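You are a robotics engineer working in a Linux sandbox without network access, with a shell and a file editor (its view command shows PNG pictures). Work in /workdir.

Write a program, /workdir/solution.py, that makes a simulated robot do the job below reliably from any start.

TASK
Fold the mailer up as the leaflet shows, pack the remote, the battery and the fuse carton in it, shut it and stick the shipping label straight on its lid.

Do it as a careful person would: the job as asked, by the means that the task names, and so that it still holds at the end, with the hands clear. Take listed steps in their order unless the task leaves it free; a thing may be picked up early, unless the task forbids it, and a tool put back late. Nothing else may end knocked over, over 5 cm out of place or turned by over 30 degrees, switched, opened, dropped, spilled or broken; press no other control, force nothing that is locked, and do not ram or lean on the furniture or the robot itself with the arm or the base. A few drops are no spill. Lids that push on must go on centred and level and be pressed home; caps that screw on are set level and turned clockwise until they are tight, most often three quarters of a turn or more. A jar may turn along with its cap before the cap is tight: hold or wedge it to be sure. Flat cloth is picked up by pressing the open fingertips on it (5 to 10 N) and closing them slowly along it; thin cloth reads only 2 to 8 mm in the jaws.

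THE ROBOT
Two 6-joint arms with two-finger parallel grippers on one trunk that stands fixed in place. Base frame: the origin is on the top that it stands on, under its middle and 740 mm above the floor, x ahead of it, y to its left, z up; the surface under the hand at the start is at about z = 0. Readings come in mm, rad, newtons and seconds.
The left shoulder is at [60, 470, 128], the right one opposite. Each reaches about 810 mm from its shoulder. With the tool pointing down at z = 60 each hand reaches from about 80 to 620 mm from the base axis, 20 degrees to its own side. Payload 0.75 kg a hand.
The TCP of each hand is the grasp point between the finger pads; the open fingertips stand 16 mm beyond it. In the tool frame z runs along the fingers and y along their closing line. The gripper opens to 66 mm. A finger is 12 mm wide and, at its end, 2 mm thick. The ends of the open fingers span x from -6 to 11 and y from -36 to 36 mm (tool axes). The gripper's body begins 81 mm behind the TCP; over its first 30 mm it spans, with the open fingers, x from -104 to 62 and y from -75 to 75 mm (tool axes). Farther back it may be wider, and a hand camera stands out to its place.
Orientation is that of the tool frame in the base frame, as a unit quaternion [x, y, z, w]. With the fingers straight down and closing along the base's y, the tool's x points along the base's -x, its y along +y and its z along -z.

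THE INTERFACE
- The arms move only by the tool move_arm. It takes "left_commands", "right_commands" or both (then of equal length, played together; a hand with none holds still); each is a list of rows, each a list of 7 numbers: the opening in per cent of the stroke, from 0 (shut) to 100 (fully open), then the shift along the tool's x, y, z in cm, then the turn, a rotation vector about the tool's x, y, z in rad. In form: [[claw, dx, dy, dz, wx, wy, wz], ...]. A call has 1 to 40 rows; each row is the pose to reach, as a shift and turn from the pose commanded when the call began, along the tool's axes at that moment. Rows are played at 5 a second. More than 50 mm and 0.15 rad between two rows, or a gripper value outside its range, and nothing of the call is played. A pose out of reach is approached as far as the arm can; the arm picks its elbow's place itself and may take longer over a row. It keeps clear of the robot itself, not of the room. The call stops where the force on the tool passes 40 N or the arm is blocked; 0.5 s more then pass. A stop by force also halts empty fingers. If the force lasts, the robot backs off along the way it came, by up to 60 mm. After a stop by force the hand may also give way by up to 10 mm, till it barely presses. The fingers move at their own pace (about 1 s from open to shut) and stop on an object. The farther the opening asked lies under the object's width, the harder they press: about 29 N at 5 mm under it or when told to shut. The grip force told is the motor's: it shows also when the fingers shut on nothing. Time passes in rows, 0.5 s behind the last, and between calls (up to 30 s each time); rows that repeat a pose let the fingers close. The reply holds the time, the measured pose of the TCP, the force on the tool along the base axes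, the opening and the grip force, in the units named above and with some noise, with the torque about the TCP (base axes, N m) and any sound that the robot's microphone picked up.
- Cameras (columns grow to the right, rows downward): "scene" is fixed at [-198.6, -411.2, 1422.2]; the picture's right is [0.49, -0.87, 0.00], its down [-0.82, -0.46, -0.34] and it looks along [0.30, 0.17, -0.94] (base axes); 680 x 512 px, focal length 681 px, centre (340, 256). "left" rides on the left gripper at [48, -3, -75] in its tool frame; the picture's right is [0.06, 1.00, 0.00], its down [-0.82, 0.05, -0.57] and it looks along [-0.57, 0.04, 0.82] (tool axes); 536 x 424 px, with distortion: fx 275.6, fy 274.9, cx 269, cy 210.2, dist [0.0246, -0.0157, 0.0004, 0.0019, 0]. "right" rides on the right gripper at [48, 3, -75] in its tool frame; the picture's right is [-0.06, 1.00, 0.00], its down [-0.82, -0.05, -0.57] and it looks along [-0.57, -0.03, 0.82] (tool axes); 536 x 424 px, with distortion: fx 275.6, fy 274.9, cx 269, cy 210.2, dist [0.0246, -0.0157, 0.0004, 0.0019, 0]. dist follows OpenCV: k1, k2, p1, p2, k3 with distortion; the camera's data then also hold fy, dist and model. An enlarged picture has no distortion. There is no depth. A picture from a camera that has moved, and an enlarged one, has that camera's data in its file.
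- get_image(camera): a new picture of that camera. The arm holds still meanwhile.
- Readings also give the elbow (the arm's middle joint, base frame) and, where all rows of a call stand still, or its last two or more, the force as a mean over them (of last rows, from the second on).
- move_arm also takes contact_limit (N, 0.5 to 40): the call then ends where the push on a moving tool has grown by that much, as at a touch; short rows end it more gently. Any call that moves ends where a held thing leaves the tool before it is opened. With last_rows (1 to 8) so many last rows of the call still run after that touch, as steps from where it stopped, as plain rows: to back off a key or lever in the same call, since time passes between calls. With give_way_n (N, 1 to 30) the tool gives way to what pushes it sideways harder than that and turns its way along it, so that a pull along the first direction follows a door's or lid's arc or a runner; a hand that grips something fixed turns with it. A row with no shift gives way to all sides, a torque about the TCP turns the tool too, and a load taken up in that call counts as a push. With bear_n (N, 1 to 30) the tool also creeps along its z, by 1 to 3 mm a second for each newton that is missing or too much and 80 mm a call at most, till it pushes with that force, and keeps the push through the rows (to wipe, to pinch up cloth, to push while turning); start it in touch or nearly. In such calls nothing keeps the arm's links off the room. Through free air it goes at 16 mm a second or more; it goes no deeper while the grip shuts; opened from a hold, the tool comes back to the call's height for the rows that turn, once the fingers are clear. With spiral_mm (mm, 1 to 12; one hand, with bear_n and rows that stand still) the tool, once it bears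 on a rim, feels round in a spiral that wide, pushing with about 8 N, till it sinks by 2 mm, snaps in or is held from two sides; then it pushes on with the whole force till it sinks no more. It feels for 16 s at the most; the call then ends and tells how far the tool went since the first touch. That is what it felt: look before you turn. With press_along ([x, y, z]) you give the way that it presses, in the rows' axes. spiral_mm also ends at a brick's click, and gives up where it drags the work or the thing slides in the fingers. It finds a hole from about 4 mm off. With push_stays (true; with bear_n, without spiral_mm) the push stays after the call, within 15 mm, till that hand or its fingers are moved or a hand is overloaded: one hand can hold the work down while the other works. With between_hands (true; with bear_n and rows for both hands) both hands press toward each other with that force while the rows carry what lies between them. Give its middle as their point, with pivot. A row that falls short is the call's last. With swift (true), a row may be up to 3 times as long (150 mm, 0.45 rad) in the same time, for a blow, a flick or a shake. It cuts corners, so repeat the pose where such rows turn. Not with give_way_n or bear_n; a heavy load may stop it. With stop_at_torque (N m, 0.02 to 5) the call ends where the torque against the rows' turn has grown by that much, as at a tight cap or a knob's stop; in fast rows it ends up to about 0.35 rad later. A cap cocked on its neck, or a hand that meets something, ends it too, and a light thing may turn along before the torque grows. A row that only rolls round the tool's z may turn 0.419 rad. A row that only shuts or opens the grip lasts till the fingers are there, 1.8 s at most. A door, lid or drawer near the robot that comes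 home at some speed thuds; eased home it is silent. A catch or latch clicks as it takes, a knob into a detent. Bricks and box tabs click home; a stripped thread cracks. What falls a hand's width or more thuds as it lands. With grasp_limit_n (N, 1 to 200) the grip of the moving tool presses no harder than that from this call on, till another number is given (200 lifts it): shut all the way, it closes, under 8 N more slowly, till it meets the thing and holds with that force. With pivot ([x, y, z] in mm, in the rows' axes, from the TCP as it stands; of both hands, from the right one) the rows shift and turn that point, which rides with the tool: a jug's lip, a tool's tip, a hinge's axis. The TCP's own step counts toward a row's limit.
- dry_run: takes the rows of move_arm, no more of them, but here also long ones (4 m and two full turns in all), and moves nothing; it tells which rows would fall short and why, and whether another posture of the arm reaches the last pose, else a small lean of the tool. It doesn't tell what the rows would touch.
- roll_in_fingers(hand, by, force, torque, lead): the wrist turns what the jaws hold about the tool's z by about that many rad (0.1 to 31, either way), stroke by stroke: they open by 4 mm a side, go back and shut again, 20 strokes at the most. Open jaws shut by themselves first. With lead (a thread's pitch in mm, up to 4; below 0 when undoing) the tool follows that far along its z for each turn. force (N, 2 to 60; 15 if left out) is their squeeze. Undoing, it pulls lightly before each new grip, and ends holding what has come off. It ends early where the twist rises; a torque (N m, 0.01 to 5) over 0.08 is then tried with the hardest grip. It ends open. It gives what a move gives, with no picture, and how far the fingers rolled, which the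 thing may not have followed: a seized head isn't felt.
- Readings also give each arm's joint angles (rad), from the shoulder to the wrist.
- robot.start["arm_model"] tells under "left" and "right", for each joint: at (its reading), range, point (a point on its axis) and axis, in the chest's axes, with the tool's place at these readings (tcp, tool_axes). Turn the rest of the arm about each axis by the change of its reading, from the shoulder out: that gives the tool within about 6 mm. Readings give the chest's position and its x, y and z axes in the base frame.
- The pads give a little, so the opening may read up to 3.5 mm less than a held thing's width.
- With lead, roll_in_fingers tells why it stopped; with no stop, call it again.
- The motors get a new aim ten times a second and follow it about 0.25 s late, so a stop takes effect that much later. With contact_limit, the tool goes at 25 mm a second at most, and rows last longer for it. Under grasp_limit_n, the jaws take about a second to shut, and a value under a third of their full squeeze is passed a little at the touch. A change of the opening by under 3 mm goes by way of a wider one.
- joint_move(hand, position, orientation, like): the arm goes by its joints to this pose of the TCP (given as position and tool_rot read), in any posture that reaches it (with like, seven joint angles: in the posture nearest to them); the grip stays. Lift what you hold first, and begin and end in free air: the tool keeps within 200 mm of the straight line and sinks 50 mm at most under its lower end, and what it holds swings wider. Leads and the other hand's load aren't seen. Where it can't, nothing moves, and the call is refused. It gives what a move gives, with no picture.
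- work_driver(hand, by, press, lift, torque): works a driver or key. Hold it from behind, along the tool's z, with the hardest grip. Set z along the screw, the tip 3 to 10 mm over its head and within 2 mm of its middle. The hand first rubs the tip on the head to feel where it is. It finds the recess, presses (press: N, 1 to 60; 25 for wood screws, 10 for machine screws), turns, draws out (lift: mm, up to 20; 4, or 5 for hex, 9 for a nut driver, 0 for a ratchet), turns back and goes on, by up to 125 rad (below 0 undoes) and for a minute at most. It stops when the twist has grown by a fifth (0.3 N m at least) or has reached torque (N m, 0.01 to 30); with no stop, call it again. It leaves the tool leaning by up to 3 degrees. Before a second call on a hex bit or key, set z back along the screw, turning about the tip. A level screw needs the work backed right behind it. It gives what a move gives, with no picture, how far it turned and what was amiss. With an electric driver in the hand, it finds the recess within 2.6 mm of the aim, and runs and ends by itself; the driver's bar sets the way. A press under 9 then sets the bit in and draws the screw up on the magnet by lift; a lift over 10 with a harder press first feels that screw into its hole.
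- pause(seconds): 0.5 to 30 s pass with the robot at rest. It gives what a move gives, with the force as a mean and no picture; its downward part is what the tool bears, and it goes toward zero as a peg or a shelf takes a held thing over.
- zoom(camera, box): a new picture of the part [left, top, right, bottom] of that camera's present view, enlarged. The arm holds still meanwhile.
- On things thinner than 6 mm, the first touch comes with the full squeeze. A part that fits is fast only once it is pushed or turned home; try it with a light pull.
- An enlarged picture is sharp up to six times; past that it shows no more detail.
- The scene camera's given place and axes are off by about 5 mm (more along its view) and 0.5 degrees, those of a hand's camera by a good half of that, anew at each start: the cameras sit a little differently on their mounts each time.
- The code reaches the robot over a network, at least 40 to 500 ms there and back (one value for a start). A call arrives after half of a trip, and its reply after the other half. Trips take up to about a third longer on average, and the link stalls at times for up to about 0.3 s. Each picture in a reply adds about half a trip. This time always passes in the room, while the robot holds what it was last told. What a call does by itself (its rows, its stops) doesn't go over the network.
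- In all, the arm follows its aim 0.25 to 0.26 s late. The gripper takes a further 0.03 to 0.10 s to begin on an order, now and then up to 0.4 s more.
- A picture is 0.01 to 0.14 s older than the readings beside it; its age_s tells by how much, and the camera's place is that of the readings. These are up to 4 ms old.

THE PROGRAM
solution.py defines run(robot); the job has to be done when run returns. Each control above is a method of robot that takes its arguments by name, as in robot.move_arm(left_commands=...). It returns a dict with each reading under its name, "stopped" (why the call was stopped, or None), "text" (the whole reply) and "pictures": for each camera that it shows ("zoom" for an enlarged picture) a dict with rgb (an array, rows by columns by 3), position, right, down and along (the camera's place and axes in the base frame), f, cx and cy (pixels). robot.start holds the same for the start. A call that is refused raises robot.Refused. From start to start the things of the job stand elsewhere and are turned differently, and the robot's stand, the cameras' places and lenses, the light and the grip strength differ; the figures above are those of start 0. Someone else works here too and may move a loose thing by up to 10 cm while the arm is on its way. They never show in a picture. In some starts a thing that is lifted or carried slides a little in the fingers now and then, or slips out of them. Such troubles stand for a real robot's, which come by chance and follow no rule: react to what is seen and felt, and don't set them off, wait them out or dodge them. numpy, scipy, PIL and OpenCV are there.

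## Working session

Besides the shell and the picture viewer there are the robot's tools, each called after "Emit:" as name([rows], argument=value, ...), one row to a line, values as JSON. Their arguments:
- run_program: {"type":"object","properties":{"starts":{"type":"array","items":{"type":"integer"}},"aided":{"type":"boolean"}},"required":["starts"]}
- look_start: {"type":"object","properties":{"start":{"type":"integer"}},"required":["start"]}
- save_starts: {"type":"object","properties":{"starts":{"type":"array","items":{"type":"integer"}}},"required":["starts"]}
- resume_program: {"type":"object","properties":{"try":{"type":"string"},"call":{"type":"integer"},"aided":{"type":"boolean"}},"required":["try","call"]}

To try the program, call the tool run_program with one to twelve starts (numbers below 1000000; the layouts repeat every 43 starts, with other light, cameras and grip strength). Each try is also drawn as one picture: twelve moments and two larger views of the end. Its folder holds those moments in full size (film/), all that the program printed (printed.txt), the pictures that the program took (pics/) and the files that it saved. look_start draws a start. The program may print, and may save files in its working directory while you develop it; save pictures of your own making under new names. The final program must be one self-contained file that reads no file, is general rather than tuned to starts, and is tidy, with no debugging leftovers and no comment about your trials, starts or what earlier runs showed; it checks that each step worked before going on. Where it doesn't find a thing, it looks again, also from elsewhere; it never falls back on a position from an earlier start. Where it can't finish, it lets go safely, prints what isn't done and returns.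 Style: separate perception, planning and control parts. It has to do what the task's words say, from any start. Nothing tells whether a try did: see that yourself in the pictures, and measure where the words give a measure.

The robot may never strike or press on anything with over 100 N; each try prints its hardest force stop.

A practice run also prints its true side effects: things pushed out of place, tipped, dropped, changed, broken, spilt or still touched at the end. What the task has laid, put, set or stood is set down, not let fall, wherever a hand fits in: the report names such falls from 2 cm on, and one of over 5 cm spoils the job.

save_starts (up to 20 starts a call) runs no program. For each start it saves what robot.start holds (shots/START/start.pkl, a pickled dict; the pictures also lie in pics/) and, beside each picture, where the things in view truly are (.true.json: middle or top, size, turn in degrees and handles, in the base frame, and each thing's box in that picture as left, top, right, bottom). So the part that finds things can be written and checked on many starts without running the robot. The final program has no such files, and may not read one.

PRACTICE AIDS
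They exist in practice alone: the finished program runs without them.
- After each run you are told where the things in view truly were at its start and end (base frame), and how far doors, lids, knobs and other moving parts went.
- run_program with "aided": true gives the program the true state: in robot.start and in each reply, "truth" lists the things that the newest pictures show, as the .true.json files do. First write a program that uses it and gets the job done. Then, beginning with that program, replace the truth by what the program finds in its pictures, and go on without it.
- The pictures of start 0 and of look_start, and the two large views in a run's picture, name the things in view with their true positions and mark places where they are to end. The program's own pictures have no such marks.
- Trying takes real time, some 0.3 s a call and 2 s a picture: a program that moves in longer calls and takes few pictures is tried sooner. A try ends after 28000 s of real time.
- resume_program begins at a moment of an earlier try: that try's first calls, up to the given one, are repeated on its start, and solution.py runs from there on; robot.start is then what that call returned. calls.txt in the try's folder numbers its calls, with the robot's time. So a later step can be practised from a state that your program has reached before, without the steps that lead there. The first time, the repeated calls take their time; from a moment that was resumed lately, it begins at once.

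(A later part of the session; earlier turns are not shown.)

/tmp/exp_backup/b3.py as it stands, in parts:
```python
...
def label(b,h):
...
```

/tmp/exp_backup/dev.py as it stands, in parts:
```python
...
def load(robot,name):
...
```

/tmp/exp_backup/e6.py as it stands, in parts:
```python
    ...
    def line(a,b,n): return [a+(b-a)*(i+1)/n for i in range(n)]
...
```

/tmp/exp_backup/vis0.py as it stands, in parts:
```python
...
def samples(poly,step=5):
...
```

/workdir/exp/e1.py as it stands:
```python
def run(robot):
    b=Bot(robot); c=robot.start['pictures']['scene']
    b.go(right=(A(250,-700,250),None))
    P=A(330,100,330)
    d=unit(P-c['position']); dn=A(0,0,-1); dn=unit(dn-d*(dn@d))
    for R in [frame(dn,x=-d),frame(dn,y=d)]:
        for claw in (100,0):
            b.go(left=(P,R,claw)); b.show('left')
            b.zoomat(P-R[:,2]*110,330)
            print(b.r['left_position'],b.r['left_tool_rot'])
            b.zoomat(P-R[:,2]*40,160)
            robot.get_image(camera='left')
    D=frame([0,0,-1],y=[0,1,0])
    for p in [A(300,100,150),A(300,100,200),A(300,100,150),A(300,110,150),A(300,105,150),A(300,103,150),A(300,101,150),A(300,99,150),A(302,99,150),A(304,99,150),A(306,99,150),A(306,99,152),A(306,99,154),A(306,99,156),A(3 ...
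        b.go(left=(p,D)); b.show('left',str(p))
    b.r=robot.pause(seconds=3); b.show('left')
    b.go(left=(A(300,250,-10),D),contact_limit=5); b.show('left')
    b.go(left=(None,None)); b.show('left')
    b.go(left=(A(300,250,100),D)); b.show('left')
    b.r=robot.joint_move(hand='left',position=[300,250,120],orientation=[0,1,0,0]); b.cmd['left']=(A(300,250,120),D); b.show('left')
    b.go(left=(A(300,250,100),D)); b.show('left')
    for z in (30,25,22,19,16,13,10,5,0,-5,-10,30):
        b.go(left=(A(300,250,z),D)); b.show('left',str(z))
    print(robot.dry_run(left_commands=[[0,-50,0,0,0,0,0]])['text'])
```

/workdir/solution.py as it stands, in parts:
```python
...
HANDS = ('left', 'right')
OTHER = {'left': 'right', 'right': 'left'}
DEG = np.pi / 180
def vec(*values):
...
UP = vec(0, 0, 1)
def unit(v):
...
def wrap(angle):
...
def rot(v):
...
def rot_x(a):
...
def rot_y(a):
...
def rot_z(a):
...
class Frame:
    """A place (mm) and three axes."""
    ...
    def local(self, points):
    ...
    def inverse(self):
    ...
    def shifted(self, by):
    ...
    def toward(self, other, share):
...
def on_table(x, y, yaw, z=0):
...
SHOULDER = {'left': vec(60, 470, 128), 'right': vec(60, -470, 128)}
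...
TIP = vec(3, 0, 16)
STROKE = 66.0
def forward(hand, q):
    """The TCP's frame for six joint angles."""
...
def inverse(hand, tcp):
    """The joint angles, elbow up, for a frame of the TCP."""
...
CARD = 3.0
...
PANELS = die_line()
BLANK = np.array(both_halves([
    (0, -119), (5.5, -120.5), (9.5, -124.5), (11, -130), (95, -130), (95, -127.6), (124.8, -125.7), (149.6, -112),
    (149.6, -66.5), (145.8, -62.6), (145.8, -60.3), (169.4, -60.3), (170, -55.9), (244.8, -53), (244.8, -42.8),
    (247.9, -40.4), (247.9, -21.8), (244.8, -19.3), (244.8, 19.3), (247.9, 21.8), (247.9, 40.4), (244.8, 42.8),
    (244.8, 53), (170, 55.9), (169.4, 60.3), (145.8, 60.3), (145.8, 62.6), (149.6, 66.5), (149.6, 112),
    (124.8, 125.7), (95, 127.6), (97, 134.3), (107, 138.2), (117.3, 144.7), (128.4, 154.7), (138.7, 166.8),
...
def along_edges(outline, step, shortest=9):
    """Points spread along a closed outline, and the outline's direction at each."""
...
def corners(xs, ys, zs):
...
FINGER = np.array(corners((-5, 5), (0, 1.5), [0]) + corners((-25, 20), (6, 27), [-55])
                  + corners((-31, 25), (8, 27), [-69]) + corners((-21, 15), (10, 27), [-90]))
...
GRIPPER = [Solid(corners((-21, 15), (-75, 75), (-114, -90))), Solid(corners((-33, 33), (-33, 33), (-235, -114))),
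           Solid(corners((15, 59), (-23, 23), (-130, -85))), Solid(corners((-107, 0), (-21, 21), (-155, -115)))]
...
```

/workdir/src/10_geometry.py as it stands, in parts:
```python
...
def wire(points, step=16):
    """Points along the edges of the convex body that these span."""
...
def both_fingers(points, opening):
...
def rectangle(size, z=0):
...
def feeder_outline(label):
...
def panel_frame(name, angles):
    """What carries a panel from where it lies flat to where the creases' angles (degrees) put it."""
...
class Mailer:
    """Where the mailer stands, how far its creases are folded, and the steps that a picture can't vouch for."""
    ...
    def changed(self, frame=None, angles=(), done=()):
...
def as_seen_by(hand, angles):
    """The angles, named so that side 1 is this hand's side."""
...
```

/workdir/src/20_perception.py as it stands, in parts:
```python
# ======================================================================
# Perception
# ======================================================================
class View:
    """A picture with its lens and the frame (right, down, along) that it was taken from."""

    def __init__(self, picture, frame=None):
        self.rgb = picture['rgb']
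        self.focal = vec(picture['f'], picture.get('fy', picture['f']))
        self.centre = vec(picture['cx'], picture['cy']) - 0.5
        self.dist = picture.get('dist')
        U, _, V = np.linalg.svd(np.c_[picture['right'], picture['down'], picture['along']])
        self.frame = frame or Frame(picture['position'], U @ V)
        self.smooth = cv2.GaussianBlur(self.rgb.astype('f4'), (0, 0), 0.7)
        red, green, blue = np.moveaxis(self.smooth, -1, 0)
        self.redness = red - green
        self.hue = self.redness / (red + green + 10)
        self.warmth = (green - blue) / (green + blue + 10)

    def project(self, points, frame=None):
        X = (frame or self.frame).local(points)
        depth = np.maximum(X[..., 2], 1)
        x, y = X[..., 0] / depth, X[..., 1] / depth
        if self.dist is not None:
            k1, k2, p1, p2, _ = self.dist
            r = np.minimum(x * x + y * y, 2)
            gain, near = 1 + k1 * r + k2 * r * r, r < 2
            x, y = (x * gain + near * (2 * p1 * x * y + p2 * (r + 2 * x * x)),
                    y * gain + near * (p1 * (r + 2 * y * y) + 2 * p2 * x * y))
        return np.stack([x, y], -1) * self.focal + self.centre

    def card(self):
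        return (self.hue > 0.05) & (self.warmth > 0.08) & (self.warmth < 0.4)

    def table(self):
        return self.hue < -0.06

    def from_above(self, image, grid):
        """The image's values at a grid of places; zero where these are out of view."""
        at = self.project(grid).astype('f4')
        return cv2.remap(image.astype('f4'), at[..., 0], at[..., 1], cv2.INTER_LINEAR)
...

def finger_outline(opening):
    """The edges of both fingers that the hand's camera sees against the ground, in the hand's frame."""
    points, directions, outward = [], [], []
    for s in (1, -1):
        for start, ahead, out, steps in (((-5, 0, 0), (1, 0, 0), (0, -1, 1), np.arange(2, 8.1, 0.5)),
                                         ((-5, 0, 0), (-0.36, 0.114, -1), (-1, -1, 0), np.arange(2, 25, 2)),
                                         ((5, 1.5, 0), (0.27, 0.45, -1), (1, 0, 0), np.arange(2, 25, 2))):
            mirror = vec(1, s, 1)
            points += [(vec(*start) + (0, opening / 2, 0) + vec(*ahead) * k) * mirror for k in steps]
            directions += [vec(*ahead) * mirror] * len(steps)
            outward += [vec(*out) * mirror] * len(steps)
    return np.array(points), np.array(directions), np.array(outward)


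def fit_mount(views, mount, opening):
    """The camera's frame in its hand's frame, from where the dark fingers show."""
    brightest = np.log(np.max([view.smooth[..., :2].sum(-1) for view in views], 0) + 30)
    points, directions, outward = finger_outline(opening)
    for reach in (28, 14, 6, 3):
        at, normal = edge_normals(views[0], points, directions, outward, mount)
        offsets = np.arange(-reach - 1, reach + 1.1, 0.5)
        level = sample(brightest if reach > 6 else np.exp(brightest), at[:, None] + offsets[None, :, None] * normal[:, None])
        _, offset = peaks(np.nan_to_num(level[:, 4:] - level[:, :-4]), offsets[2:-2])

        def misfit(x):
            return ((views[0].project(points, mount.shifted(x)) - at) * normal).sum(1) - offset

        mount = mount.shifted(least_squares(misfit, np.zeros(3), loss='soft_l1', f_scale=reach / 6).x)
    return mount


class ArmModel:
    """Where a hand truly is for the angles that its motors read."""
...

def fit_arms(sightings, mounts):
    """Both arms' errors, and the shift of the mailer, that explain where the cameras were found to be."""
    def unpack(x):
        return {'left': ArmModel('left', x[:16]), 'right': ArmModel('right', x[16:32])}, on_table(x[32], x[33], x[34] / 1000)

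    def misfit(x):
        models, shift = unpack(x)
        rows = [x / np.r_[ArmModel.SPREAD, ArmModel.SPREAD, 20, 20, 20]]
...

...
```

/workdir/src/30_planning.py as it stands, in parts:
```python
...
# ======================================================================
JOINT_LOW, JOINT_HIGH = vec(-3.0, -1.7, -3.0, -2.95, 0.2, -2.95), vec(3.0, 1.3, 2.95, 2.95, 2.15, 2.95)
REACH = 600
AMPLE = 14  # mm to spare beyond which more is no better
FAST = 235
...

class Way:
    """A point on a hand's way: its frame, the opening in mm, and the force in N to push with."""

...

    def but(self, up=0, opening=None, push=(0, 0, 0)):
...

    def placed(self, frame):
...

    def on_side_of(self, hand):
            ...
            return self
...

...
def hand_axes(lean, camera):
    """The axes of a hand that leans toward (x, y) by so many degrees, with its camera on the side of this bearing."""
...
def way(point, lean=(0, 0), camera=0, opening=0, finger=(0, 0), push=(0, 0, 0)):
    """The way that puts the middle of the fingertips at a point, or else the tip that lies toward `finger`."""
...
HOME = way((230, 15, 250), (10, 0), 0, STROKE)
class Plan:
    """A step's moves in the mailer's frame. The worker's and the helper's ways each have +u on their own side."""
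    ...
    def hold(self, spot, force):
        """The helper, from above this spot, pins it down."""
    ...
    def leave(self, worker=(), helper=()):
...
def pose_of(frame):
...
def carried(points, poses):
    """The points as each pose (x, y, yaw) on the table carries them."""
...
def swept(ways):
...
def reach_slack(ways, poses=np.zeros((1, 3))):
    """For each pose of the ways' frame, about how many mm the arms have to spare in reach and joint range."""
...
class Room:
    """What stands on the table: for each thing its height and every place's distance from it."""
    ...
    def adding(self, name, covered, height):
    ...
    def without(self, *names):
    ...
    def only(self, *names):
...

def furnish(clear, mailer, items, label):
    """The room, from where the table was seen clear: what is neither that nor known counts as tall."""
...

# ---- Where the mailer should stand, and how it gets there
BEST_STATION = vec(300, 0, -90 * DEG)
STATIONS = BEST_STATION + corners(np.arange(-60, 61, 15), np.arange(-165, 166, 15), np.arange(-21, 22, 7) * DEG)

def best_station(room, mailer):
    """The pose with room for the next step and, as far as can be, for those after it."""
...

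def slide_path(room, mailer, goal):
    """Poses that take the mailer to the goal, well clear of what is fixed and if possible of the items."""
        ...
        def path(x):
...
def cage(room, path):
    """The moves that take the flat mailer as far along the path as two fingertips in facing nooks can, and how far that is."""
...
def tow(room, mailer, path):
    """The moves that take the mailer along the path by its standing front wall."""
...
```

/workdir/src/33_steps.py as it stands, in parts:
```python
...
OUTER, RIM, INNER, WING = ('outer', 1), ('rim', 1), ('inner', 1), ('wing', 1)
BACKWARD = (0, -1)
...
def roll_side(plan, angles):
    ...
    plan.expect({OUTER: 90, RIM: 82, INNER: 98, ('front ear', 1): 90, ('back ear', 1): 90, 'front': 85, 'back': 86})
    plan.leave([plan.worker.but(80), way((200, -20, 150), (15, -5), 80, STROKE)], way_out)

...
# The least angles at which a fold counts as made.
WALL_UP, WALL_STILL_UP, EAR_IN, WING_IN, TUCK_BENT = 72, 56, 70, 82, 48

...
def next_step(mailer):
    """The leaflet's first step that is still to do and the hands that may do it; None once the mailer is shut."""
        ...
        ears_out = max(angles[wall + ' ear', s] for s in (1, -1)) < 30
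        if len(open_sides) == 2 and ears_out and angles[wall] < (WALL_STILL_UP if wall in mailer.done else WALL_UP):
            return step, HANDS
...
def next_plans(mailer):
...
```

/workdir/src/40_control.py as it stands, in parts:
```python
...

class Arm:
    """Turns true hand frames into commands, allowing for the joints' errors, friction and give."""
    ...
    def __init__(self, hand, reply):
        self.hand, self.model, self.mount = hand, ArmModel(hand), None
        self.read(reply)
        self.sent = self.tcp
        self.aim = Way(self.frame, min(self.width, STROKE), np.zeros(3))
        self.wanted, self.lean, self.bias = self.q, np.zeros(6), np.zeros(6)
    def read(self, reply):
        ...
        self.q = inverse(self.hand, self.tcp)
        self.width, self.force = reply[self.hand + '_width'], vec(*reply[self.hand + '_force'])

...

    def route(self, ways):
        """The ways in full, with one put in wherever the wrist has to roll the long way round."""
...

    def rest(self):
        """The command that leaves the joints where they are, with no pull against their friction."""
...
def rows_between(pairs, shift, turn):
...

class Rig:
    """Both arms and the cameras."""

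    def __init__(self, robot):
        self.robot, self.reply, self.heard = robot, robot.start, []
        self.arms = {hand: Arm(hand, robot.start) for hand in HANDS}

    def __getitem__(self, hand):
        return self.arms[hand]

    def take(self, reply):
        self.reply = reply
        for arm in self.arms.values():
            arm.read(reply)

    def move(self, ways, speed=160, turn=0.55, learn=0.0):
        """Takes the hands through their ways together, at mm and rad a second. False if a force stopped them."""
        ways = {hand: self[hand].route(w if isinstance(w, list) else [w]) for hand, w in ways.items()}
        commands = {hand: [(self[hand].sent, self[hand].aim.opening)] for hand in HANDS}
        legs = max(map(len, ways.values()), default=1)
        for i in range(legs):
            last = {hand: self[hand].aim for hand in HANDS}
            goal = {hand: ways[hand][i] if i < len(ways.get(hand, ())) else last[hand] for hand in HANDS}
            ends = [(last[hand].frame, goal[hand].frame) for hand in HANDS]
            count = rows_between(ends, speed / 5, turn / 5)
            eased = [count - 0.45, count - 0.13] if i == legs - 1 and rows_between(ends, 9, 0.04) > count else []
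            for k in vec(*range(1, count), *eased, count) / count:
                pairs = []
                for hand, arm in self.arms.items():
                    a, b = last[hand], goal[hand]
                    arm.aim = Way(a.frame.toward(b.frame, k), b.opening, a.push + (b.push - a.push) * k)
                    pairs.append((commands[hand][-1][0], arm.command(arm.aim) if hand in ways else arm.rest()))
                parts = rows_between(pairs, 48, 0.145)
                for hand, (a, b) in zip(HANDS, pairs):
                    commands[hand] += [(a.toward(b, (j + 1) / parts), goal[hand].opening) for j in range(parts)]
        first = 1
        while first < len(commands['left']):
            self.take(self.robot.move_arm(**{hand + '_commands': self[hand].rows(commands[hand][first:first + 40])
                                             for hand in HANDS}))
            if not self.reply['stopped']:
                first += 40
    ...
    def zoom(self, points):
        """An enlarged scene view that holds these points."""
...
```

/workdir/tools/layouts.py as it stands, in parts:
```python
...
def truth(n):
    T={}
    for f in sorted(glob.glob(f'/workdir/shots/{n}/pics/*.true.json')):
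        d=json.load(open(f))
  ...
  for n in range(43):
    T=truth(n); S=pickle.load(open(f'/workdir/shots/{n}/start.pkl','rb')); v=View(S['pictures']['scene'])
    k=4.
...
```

```bash
cd /workdir && python3 -c "
import pickle
S=pickle.load(open('shots/3/start.pkl','rb')); m=S['arm_model']['right']
print([ (j['range']) for j in (m['joints'] if 'joints' in m else m)]); print([k for k in S if k not in('pictures',)])
L=pickle.load(open('runs/027_start65/log.pkl','rb'))
print([l[1].keys() for l in L if l[0]==102])
"; grep -h '>>' runs/0[23]*/printed.txt | sed -E 's/[0-9.]+/N/g' | cut -c1-230 | sort | uniq -c | sort -rn | head -14; R=runs/026_start22/pics; python3 tools/mont.py /tmp/m.png 3 1 $(ls $R/*right.png | sed -n '2p;3p;8p') $(ls $R/*left.png | sed -n '2p') $(ls runs/028*/pics/*left.png | head -2)
```

```text
      7    >> N ['right hand out of reach, approached as far as the arm can: row N (row N: the arm would meet the other arm; short by N mm and N rad)']
      6    >> N ["right hand out of reach, approached as far as the arm can: row N (row N: the arm would meet the robot's body; short by N mm and N rad)"]
      3    >> N ['right hand out of reach, approached as far as the arm can: row N (row N: the arm is stretched; short by N mm and N rad)']
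      2    >> N ['stopped in row N (left hand): the force on the tool passed its limit at N N (the readings are from after the stop); the commanded pose is now the measured one']
      2    >> N ['heard: click, click']
      1    >> N ['the left forearm leant on something, up to N N']
      1    >> N ['stopped in row N (left hand): the held thing left the tool; the commanded pose is now the measured one']
      1    >> N ['left hand out of reach, approached as far as the arm can: row N (row N: the arm would meet the other arm; short by N mm and N rad)', 'the left forearm leant on something, up to N N']Traceback (most recent call last):
  File "<string>", line 4, in <module>
    print([ (j['range']) for j in (m['joints'] if 'joints' in m else m)]); print([k for k in S if k not in('pictures',)])
             ~^^^^^^^^^
TypeError: string indices must be integers, not 'str'
```

View /tmp/m.png

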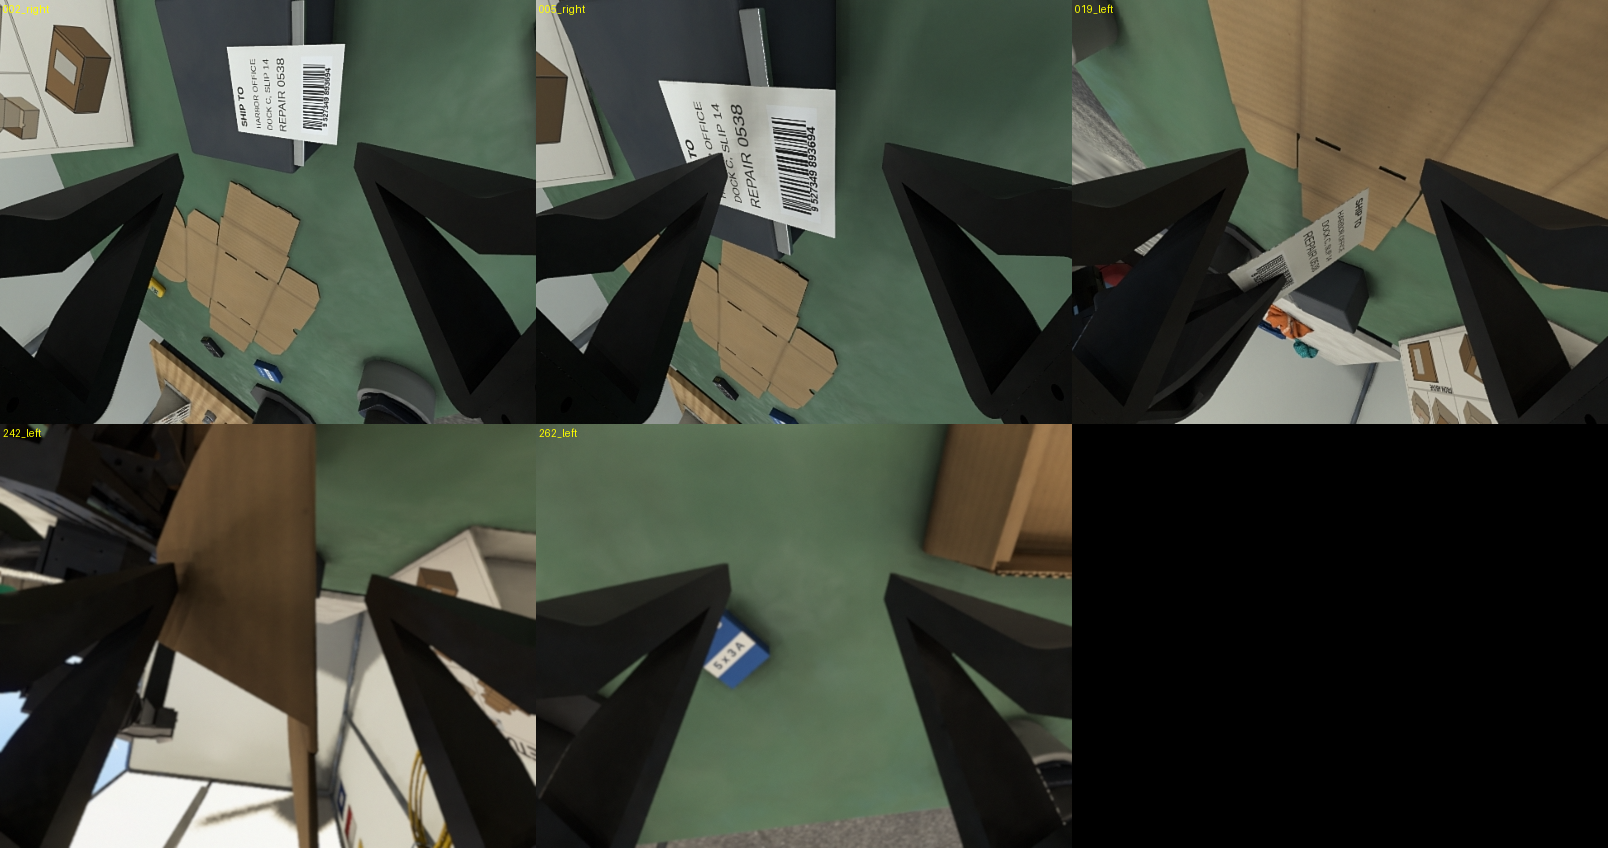

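```bash
cd /workdir && python3 - <<'EOF'
import pickle,numpy as np,sys,json
S=pickle.load(open('shots/3/start.pkl','rb')); m=S['arm_model']['right']
print(str(m)[:700]); print([k for k in S if k not in('pictures',)])
L=pickle.load(open('runs/027_start65/log.pkl','rb'))
print([list(l[1].keys()) for l in L if l[0]==102])
sys.path.insert(0,'tools')
from layouts import *
np.set_printoptions(precision=2,suppress=True)
rows={k:[] for k in('table','card','remote','battery','fuse carton','shipping label')}
for n in range(46):
    S=pickle.load(open(f'shots/{n}/start.pkl','rb'))
    for c in('scene','left','right'):
        v=View(S['pictures'][c]); s=v.smooth
        t=(v.hue<-.04)&(v.warmth>0); T=np.median(s[t],0); rows['table'].append([*T,T[0]/T[1],T[2]/T[1],t.mean()])
        if v.card().sum()>3000: rows['card'].append(np.median(s[v.card()],0)/T)
for k in('table','card'): print(k,'\n',np.percentile(rows[k],[0,10,50,90,100],axis=0))
EOF
```

```text
{'at': [0.92974, 0.41207, 0.0, 1.0568, 0.0007, 1.68494, 0.92764], 'range': [[-3.05433, 3.05433], [-1.81514, 1.22173], [0.0, 0.0], [0.03491, 3.10669], [-3.05433, 3.05433], [-1.8326, 2.19911], [-3.05433, 3.05433]], 'point': [[60.0, -470.0, -48.0], [60.0, -470.0, 0.0], [60.0, -470.0, 0.0], [164.5, -330.0, 251.1], [283.5, -170.5, 271.4], [343.0, -90.8, 281.6], [342.2, -91.8, 176.9]], 'axis': [[0.0, 0.0, 1.0], [-0.8015, 0.5981, 0.0], [0.0, 0.0, 0.0], [-0.8015, 0.5981, 0.0], [0.595, 0.7973, 0.1018], [-0.8015, 0.598, 0.0006], [-0.0078, -0.0094, -0.9999]], 'slides': [False, False, False, False, False, False, False], 'tcp': [341.5, -92.7, 81.9], 'tool_axes': [[-1.0, -0.0013, 0.007], [-0.0014, 1.0, -0
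['stopped', 'text', 'time_s', 'left_position', 'left_tool_rot', 'left_force', 'left_moment', 'left_width', 'left_gripper_force', 'left_joint angles', 'left_elbow', 'right_position', 'right_tool_rot', 'right_force', 'right_moment', 'right_width', 'right_gripper_force', 'right_joint angles', 'right_elbow', 'chest position', 'chest axes', 'arm_model']
[['stopped', 'time_s', 'left_position', 'left_tool_rot', 'left_force', 'left_moment', 'left_width', 'left_gripper_force', 'left_joint angles', 'left_elbow', 'right_position', 'right_tool_rot', 'right_force', 'right_moment', 'right_width', 'right_gripper_force', 'right_joint angles', 'right_elbow', "left joints allow a turn about the tool's z of", "right joints allow a turn about the tool's z of", 'chest position', 'chest axes', 'heard', 'truth']]
table 
 [[ nan  nan  nan  nan  nan 0.  ]
 [ nan  nan  nan  nan  nan 0.22]
 [ nan  nan  nan  nan  nan 0.34]
 [ nan  nan  nan  nan  nan 0.47]
 [ nan  nan  nan  nan  nan 0.68]]
card 
 [[nan nan nan]
 [nan nan nan]
 [nan nan nan]
 [nan nan nan]
 [nan nan nan]]
numpy/_core/fromnumeric.py:3860: RuntimeWarning: Mean of empty slice.
  return _methods._mean(a, axis=axis, dtype=dtype,
numpy/_core/_methods.py:136: RuntimeWarning: invalid value encountered in divide
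  ret = um.true_divide(
```

```bash
cd /workdir && python3 - <<'EOF' 2>&1 | grep -v Warn
import pickle,numpy as np,sys,json
L=pickle.load(open('runs/027_start65/log.pkl','rb'))
print([l[1].get('heard') for l in L if l[0] in(101,102)])
sys.path.insert(0,'tools')
from layouts import *
np.set_printoptions(precision=2,suppress=True)
rows={k:[] for k in('table','card','remote','battery','fuse carton','shipping label')}
tiles=[]
for n in range(46):
    S=pickle.load(open(f'shots/{n}/start.pkl','rb'))
    for c in('scene','left','right'):
        v=View(S['pictures'][c]); s=v.smooth
        t=(v.hue<-.04)&(v.warmth>0)
        if t.mean()<.05: print(n,c,t.mean()); continue
        T=np.median(s[t],0); rows['table'].append([*T,T[0]/T[1],T[2]/T[1],t.mean()])
        if v.card().sum()>3000: rows['card'].append(np.median(s[v.card()],0)/T)
        d=json.load(open(f'shots/{n}/pics/000_{c}.true.json'))
        for x in (d if isinstance(d,list) else d['things']):
            if x['name'] in rows and c!='scene':
                l,t_,r,b=x['box']; cx,cy=(l+r)//2,(t_+b)//2
                if 48<cx<488 and 48<cy<376 and len(rows[x['name']])<16: rows[x['name']].append(v.rgb[cy-48:cy+48,cx-48:cx+48]*(vec(80,108,78)/T))
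for k in('table','card'): print(k,'\n',np.percentile(rows[k],[0,10,50,90,100],axis=0))
cv2.imwrite('/tmp/m.png',np.vstack([np.hstack((rows[k]+[np.zeros((96,96,3))]*16)[:16]) for k in list(rows)[2:]])[...,::-1].clip(0,255).astype('u1'))
EOF
```

```text
[None, 'click, click']
Traceback (most recent call last):
  File "<stdin>", line 20, in <module>
KeyError: 'box'
```

View /tmp/m.png

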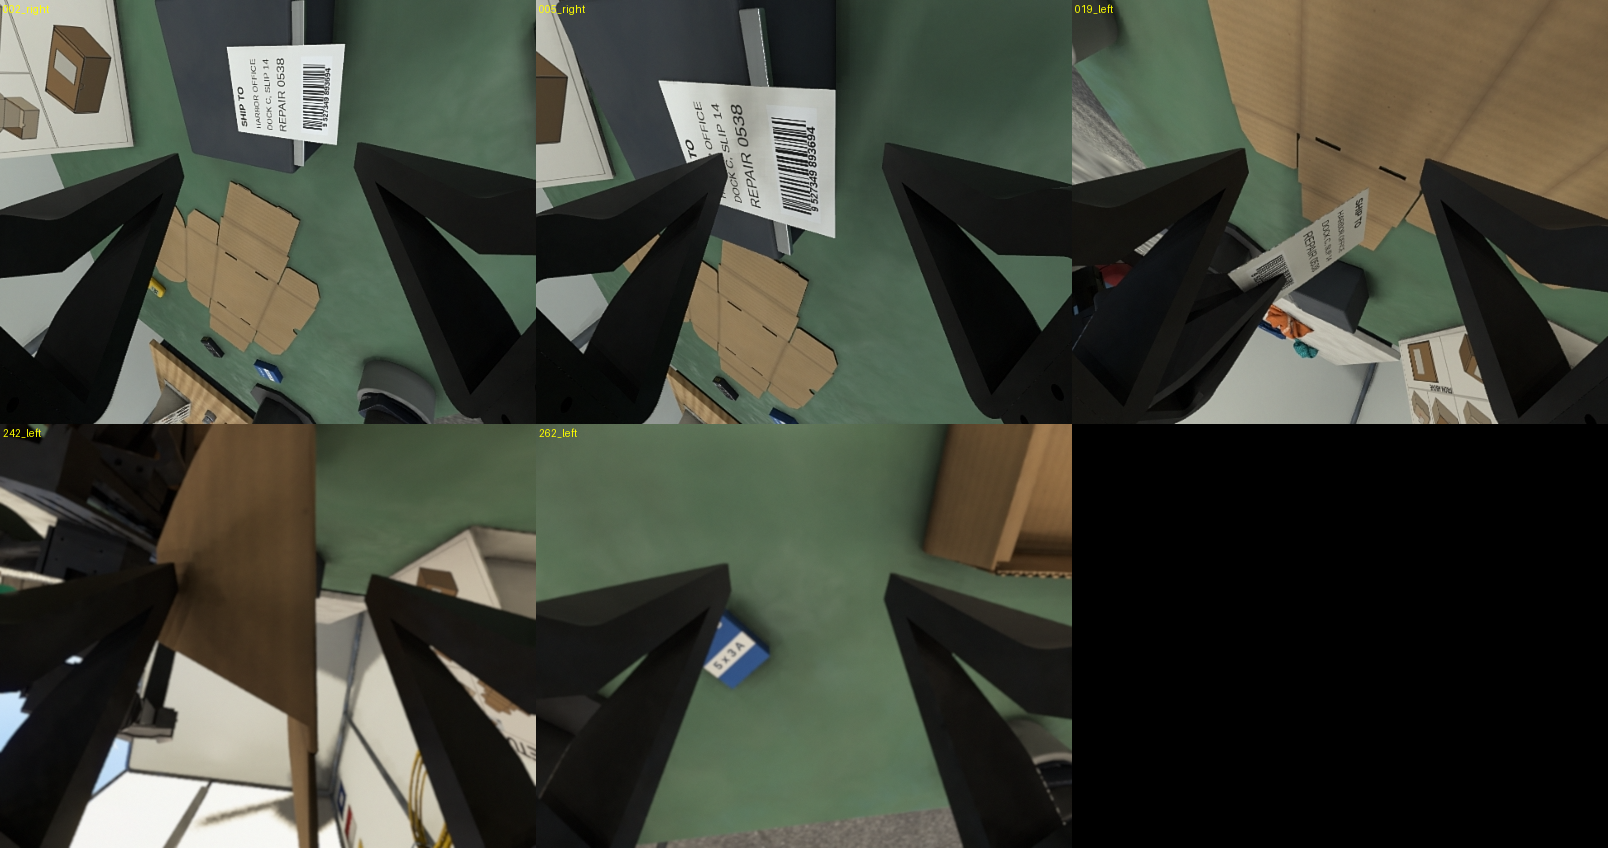

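```bash
cd /workdir && python3 - <<'EOF' 2>&1 | grep -v Warn
import pickle,numpy as np,sys,json
sys.path.insert(0,'tools')
from layouts import *
np.set_printoptions(precision=2,suppress=True)
rows={k:[] for k in('table','card','remote','battery','fuse carton','shipping label')}
for n in range(46):
    S=pickle.load(open(f'shots/{n}/start.pkl','rb'))
    for c in('scene','left','right'):
        v=View(S['pictures'][c]); s=v.smooth
        t=(v.hue<-.04)&(v.warmth>0)
        if t.mean()<.05: print(n,c,t.mean()); continue
        T=np.median(s[t],0); rows['table'].append([*T,T[0]/T[1],T[2]/T[1],t.mean()])
        if v.card().sum()>3000: rows['card'].append(np.median(s[v.card()],0)/T)
        d=json.load(open(f'shots/{n}/pics/000_{c}.true.json'))
        for x in (d if isinstance(d,list) else d['things']):
            if x['name'] in rows and c!='scene' and 'box' in x:
                l,t_,r,b=x['box']; cx,cy=(l+r)//2,(t_+b)//2
                if 48<cx<488 and 48<cy<376 and len(rows[x['name']])<16: rows[x['name']].append(v.rgb[cy-48:cy+48,cx-48:cx+48]*(vec(80,108,78)/T))
for k in('table','card'): print(k,'\n',np.percentile(rows[k],[0,10,50,90,100],axis=0))
cv2.imwrite('/tmp/m2.png',np.vstack([np.hstack((rows[k]+[np.zeros((96,96,3))]*16)[:16]) for k in list(rows)[2:]])[...,::-1].clip(0,255).astype('u1'))
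EOF
```

```text
18 right 0.0
table 
 [[ 41.91  55.43  41.46   0.67   0.69   0.11]
 [ 64.03  79.72  61.44   0.75   0.72   0.22]
 [ 72.62  90.63  71.57   0.79   0.77   0.34]
 [ 90.48 114.24  85.83   0.83   0.81   0.47]
 [107.67 132.36 108.08   0.86   0.93   0.68]]
card 
 [[1.21 0.83 0.71]
 [1.76 1.14 1.03]
 [1.91 1.23 1.12]
 [2.08 1.32 1.21]
 [2.24 1.47 1.33]]
```

View /tmp/m2.png

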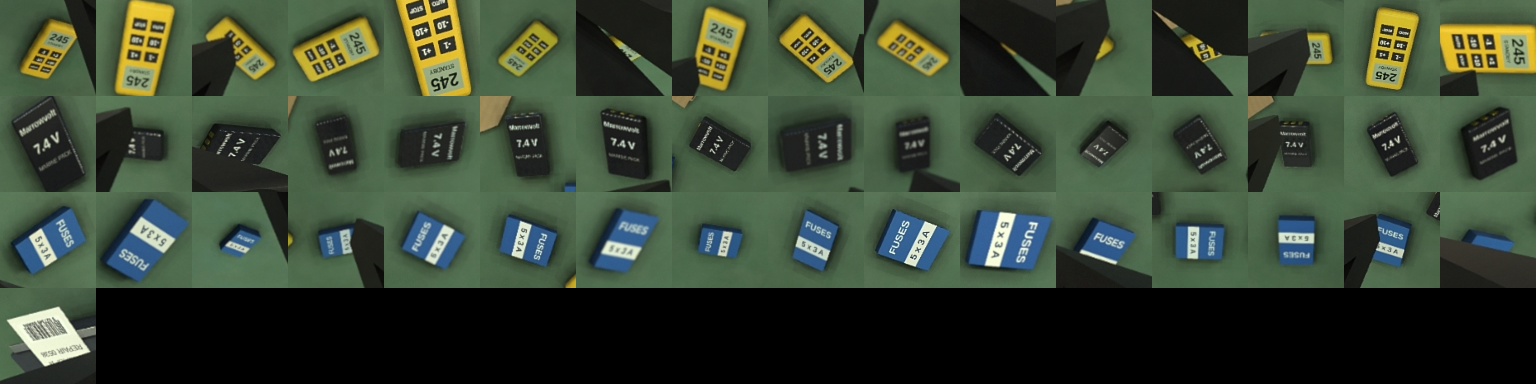

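```bash
cd /workdir && sed -i 's/vec(3.0, 1.3, 2.95/vec(3.0, 1.2, 2.95/' src/30_planning.py && python3 - <<'EOF'
s=open('src/20_perception.py').read()
a=s.index('def finger_outline')
head='''# ======================================================================
# Perception: pictures, outlines and the true places of cameras and hands
# ======================================================================
TABLE_COLOUR = vec(79, 100, 77)
MAP_CORNER, MAP_SHAPE, MAP_STEP = vec(-200, -760), (380, 260), 4


class View:
    """A picture, balanced on the table's colour, with its lens and the frame (right, down, along) it was taken from."""

    def __init__(self, picture, frame=None):
        self.focal = vec(picture['f'], picture.get('fy', picture['f']))
        self.centre = vec(picture['cx'], picture['cy']) - 0.5
        self.dist = picture.get('dist')
        U, _, V = np.linalg.svd(np.c_[picture['right'], picture['down'], picture['along']])
        self.frame = frame or Frame(picture['position'], U @ V)
        self.rgb = cv2.GaussianBlur(picture['rgb'].astype('f4'), (0, 0), 0.7)
        red, green, blue = np.moveaxis(self.rgb, -1, 0)
        greenish = (green > 1.08 * red + 1) & (green > blue) & (green > 30)
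        if greenish.mean() > 0.02:
            self.rgb *= TABLE_COLOUR / np.median(self.rgb[greenish][::7], 0)
        self.brightness, self.redness, self.greenness = (red + green + blue) / 3, red - green, green - np.maximum(red, blue)
        self.hue, self.warmth = self.redness / (red + green + 10), (green - blue) / (green + blue + 10)
        self.table = self.greenness > 0.08 * green + 2
        self.card = (self.hue > 0.05) & (self.warmth > 0.06) & (self.warmth < 0.36)
        self.free = np.ones(self.table.shape, 'u1')

    def project(self, points, frame=None):
        X = (frame or self.frame).local(points)
        depth = np.maximum(X[..., 2], 1)
        x, y = X[..., 0] / depth, X[..., 1] / depth
        if self.dist is not None:
            k1, k2, p1, p2, _ = self.dist
            r = np.minimum(x * x + y * y, 2)
            gain, near = 1 + k1 * r + k2 * r * r, r < 2
            x, y = (x * gain + near * (2 * p1 * x * y + p2 * (r + 2 * x * x)),
                    y * gain + near * (p1 * (r + 2 * y * y) + 2 * p2 * x * y))
        return np.stack([x, y], -1) * self.focal + self.centre

    def hide(self, body):
        """Marks what a convex body covers as not to be seen."""
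        hull = cv2.convexHull(self.project(body).astype('i4'))
        cv2.fillConvexPoly(self.free, hull, 0)
        cv2.polylines(self.free, [hull], True, 0, 12)

    def sample(self, image, at):
        """The image's values at rows of places; NaN where these are hidden or out of view."""
        at = np.clip(at, -9, 9999).astype('f4')
        return cv2.remap(np.where(self.free, image, np.nan).astype('f4'), at[..., 0], at[..., 1], cv2.INTER_LINEAR, borderValue=np.nan)

    def from_above(self, mask, grid):
        """Where a grid of places shows in the mask; places seen at a grazing angle don't count."""
        ray = self.frame.p - grid
        return (self.sample(mask, self.project(grid)) > 0.5) & (ray[..., 2] > 0.3 * np.hypot(ray[..., 0], ray[..., 1]))

    def colour_of(self, name):
        if name == 'remote':
            return (self.warmth > 0.38) & (self.hue > 0) & (self.brightness > 45)
        if name == 'fuse carton':
            return (self.warmth < -0.1) & (self.hue < -0.12)
        if name == 'label':
            return (self.brightness > 135) & (np.abs(self.hue) < 0.06) & (np.abs(self.warmth) < 0.09)
        return (self.brightness < 62) & (np.abs(self.hue) < 0.1) & (np.abs(self.warmth) < 0.14) & ~self.table


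def map_cells(points):
    return (np.asarray(points)[..., :2] - MAP_CORNER) / MAP_STEP


def map_grid(z):
    row, column = np.indices(MAP_SHAPE)
    return np.stack([column * MAP_STEP + MAP_CORNER[0], row * MAP_STEP + MAP_CORNER[1], np.full(MAP_SHAPE, z)], -1)


def map_area(points, margin=0):
    """The map's cells within a margin of a polygon."""
    area, outline = np.zeros(MAP_SHAPE, 'u1'), [map_cells(points).round().astype('i4')]
    cv2.fillPoly(area, outline, 1)
    return cv2.polylines(area, outline, True, 1, 1 + 2 * margin // MAP_STEP) > 0


def map_discs(centres, radius):
    area = np.zeros(MAP_SHAPE, 'u1')
    for centre in np.unique(map_cells(centres).round().astype(int), axis=0).tolist():
        cv2.circle(area, centre, radius // MAP_STEP, 1, -1)
    return area > 0


def clear_table(views):
    grid = map_grid(0)
    return np.any([view.from_above(view.table, grid) for view in views], 0)


def search(score, grid, outline, yaws):
    """The frame in which an outline best has high scores within it and low ones around, and how well, up to 1."""
    step = grid[0, 1, 0] - grid[0, 0, 0]
    half, best = int(np.linalg.norm(outline, axis=1).max() / step) + 4, (-np.inf,)
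    for yaw in yaws * DEG:
        shape = np.zeros((2 * half + 1, 2 * half + 1), 'f4')
        cv2.fillPoly(shape, [np.round((outline[:, :2] @ rot_z(yaw)[:2, :2].T / step + half) * 16).astype('i4')], 1, shift=4)
        pattern = 2 * shape - cv2.dilate(shape, cv2.getStructuringElement(cv2.MORPH_ELLIPSE, (7, 7)))
        match = cv2.filter2D(score.astype('f4'), -1, pattern / np.abs(pattern).sum(), borderType=cv2.BORDER_CONSTANT)
        x, y, z = grid[np.unravel_index(match.argmax(), match.shape)]
        best = max(best, (match.max(), x, y, yaw, z))
    return on_table(*best[1:]), best[0]


def search_blank(view):
    grid = map_grid(0)[::2, ::2]
    return search(1.0 * view.from_above(view.card, grid) - view.from_above(view.table, grid), grid, BLANK, np.arange(0, 360, 4))


def search_thing(views, name):
    """An item's or the label's rough frame, or None."""
    size, grid = (LABEL, map_grid(FEEDER[2])) if name == 'label' else (ITEMS[name], map_grid(ITEMS[name][2] - 3))
    hits = sum(view.from_above(view.colour_of(name), grid) for view in views)
    misses = sum(view.from_above(view.table | view.card | (view.colour_of('feeder') & (name == 'label')), grid) for view in views)
    filled = cv2.morphologyEx((hits > misses * (2 if name == 'battery' else 0.6)).astype('u1'), cv2.MORPH_CLOSE,
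                              cv2.getStructuringElement(cv2.MORPH_ELLIPSE, (5, 5) if name == 'battery' else (9, 9)))
    frame, match = search(np.where(filled, 1, -1.0 * (misses > 0)), grid, rectangle(size - 3), np.arange(0, 180, 5))
    if match < 0.6:
        return None
    if name != 'label':
        return on_table(*frame.p[:2], frame.yaw)
    bare = np.any([view.from_above(view.table, grid) for view in views], 0)
    return min((frame, frame @ on_table(0, 0, np.pi)), key=lambda turned: bare[map_area(feeder_outline(turned))].mean())


def edge_normals(view, points, directions, outward, frame=None):
    """Where edge points show in the picture, and the edge's outward normal there."""
    at = view.project(points, frame)
    t = view.project(points + directions, frame) - at
    normal = np.c_[t[:, 1], -t[:, 0]] / np.maximum(np.linalg.norm(t, axis=1), 1e-9)[:, None]
    return at, normal * np.sign(((view.project(points + outward, frame) - at) * normal).sum(1))[:, None]


def peaks(strength, offsets):
    """Each row's highest value and its place, found between the samples."""
    i = np.clip(strength.argmax(1), 1, len(offsets) - 2)
    a, b, c = (strength[np.arange(len(i)), i + k] for k in (-1, 0, 1))
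    fine = np.clip((c - a) / np.maximum(2 * (2 * b - a - c), 1e-6), -0.5, 0.5)
    return b, offsets[i] + fine * (offsets[1] - offsets[0])


class Slab:
    """A flat thing's outline and thickness, and what in a view is above zero on it and below zero around it."""

    def __init__(self, outline, thickness, contrast, step):
        self.points, self.directions = along_edges(outline, step)
        self.thickness, self.contrast = thickness, contrast

    def edges(self, view, frame, reach, camera=None):
        """Points of the silhouette, where an edge shows near each, and that edge's normal."""
        points, directions, up = frame(self.points), self.directions @ frame.R.T, frame.R[:, 2]
        outward = np.cross(directions, up)
        points += np.outer((((camera or view.frame).p - points) * outward).sum(1) < 0, up * self.thickness)
        at, normal = edge_normals(view, points, directions, outward, camera)
        offsets = np.arange(-reach - 3, reach + 3.1, 0.5)
        level = view.sample(self.contrast(view), at[:, None] + offsets[None, :, None] * normal[:, None])
        drop = np.where((level[:, :-12] > 3) & (level[:, 12:] < -3), level[:, 5:-7] - level[:, 7:-5], 0)
        strength, offset = peaks(np.nan_to_num(drop), offsets[6:-6])
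        found = strength > 2
        return points[found], (at + offset[:, None] * normal)[found], normal[found]

    def fit(self, view, frame, reaches):
        """Moves the frame in its plane till the outline lies on the picture's edges. None if too little of it does."""
        def moved(x):
            return frame @ on_table(x[0], x[1], x[2] / 100)

        def misfit(x):
            return ((view.project(moved(x)(frame.local(points))) - seen) * normal).sum(1)

        for reach in reaches:
            points, seen, normal = self.edges(view, frame, reach)
            if len(points) < 20:
                return None
            fit = least_squares(misfit, np.zeros(3), loss='cauchy', f_scale=reach / 5)
            frame = moved(fit.x)
        return frame if (np.abs(fit.fun) < 2.5).sum() > 0.4 * len(self.points) else None


SLABS = {name: Slab(rectangle(size), size[2], lambda view: 7 - view.greenness, 2) for name, size in ITEMS.items()}
SLABS['blank'] = Slab(np.c_[BLANK, np.zeros(len(BLANK))], CARD, lambda view: view.redness, 5)
SLABS['label'] = Slab(rectangle(LABEL), 0, lambda view: cv2.morphologyEx(view.rgb[..., 2].copy(), cv2.MORPH_CLOSE, np.ones((5, 5))) - 115, 2)


def find_blank(view):
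    frame, match = search_blank(view)
    return SLABS['blank'].fit(view, frame, (8, 4, 3)) if match > 0.35 else None


def find_thing(view, name):
    rough = search_thing([view], name)
    return rough and SLABS[name].fit(view, rough, (14, 7, 4))


def locate_camera(view, mailer, trust=0.02):
    """The camera's true frame, from the flat mailer's outline, and the weights of that frame's errors."""
    def moved(x):
        return Frame(view.frame.p + x[:3], rot(x[3:] / 300) @ view.frame.R)

    def misfit(x):
        return np.r_[((view.project(points, moved(x)) - seen) * normal).sum(1), x * trust]

    x = np.zeros(6)
    for reach in (40, 25, 15, 8, 4, 3):
        points, seen, normal = SLABS['blank'].edges(view, mailer, reach, moved(x))
        if len(points) < 60:
            return None
        fit = least_squares(misfit, x, loss='cauchy', f_scale=max(reach / 6, 0.6), x_scale=10, max_nfev=12)
        x = fit.x
    if np.median(np.abs(fit.fun)) > 0.6:
        return None
    spread = np.linalg.inv(fit.jac.T @ fit.jac) + np.eye(6) * 0.3 ** 2
    return moved(x), np.linalg.cholesky(np.linalg.inv(spread)).T


'''
s=head+s[a:].replace('view.smooth','view.rgb').replace('level = sample(','level = views[0].sample(')
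a=s.index('def fit_arms')
s=s[:a]+'''def fit_arms(rounds, mounts):
    """Both arms' errors, and the mailer's shift in the last round, that explain where the cameras were found to be."""
    def unpack(x):
        shifts = [on_table(dx, dy, turn / 1000) for dx, dy, turn in x[32:].reshape(-1, 3)]
        return {'left': ArmModel('left', x[:16]), 'right': ArmModel('right', x[16:32])}, shifts

    def misfit(x):
        models, shifts = unpack(x)
        rows = [x / np.r_[ArmModel.SPREAD, ArmModel.SPREAD, [25] * 3 * len(rounds)]]
        for sightings, shift in zip(rounds, shifts):
            for hand, q, found, weights in sightings:
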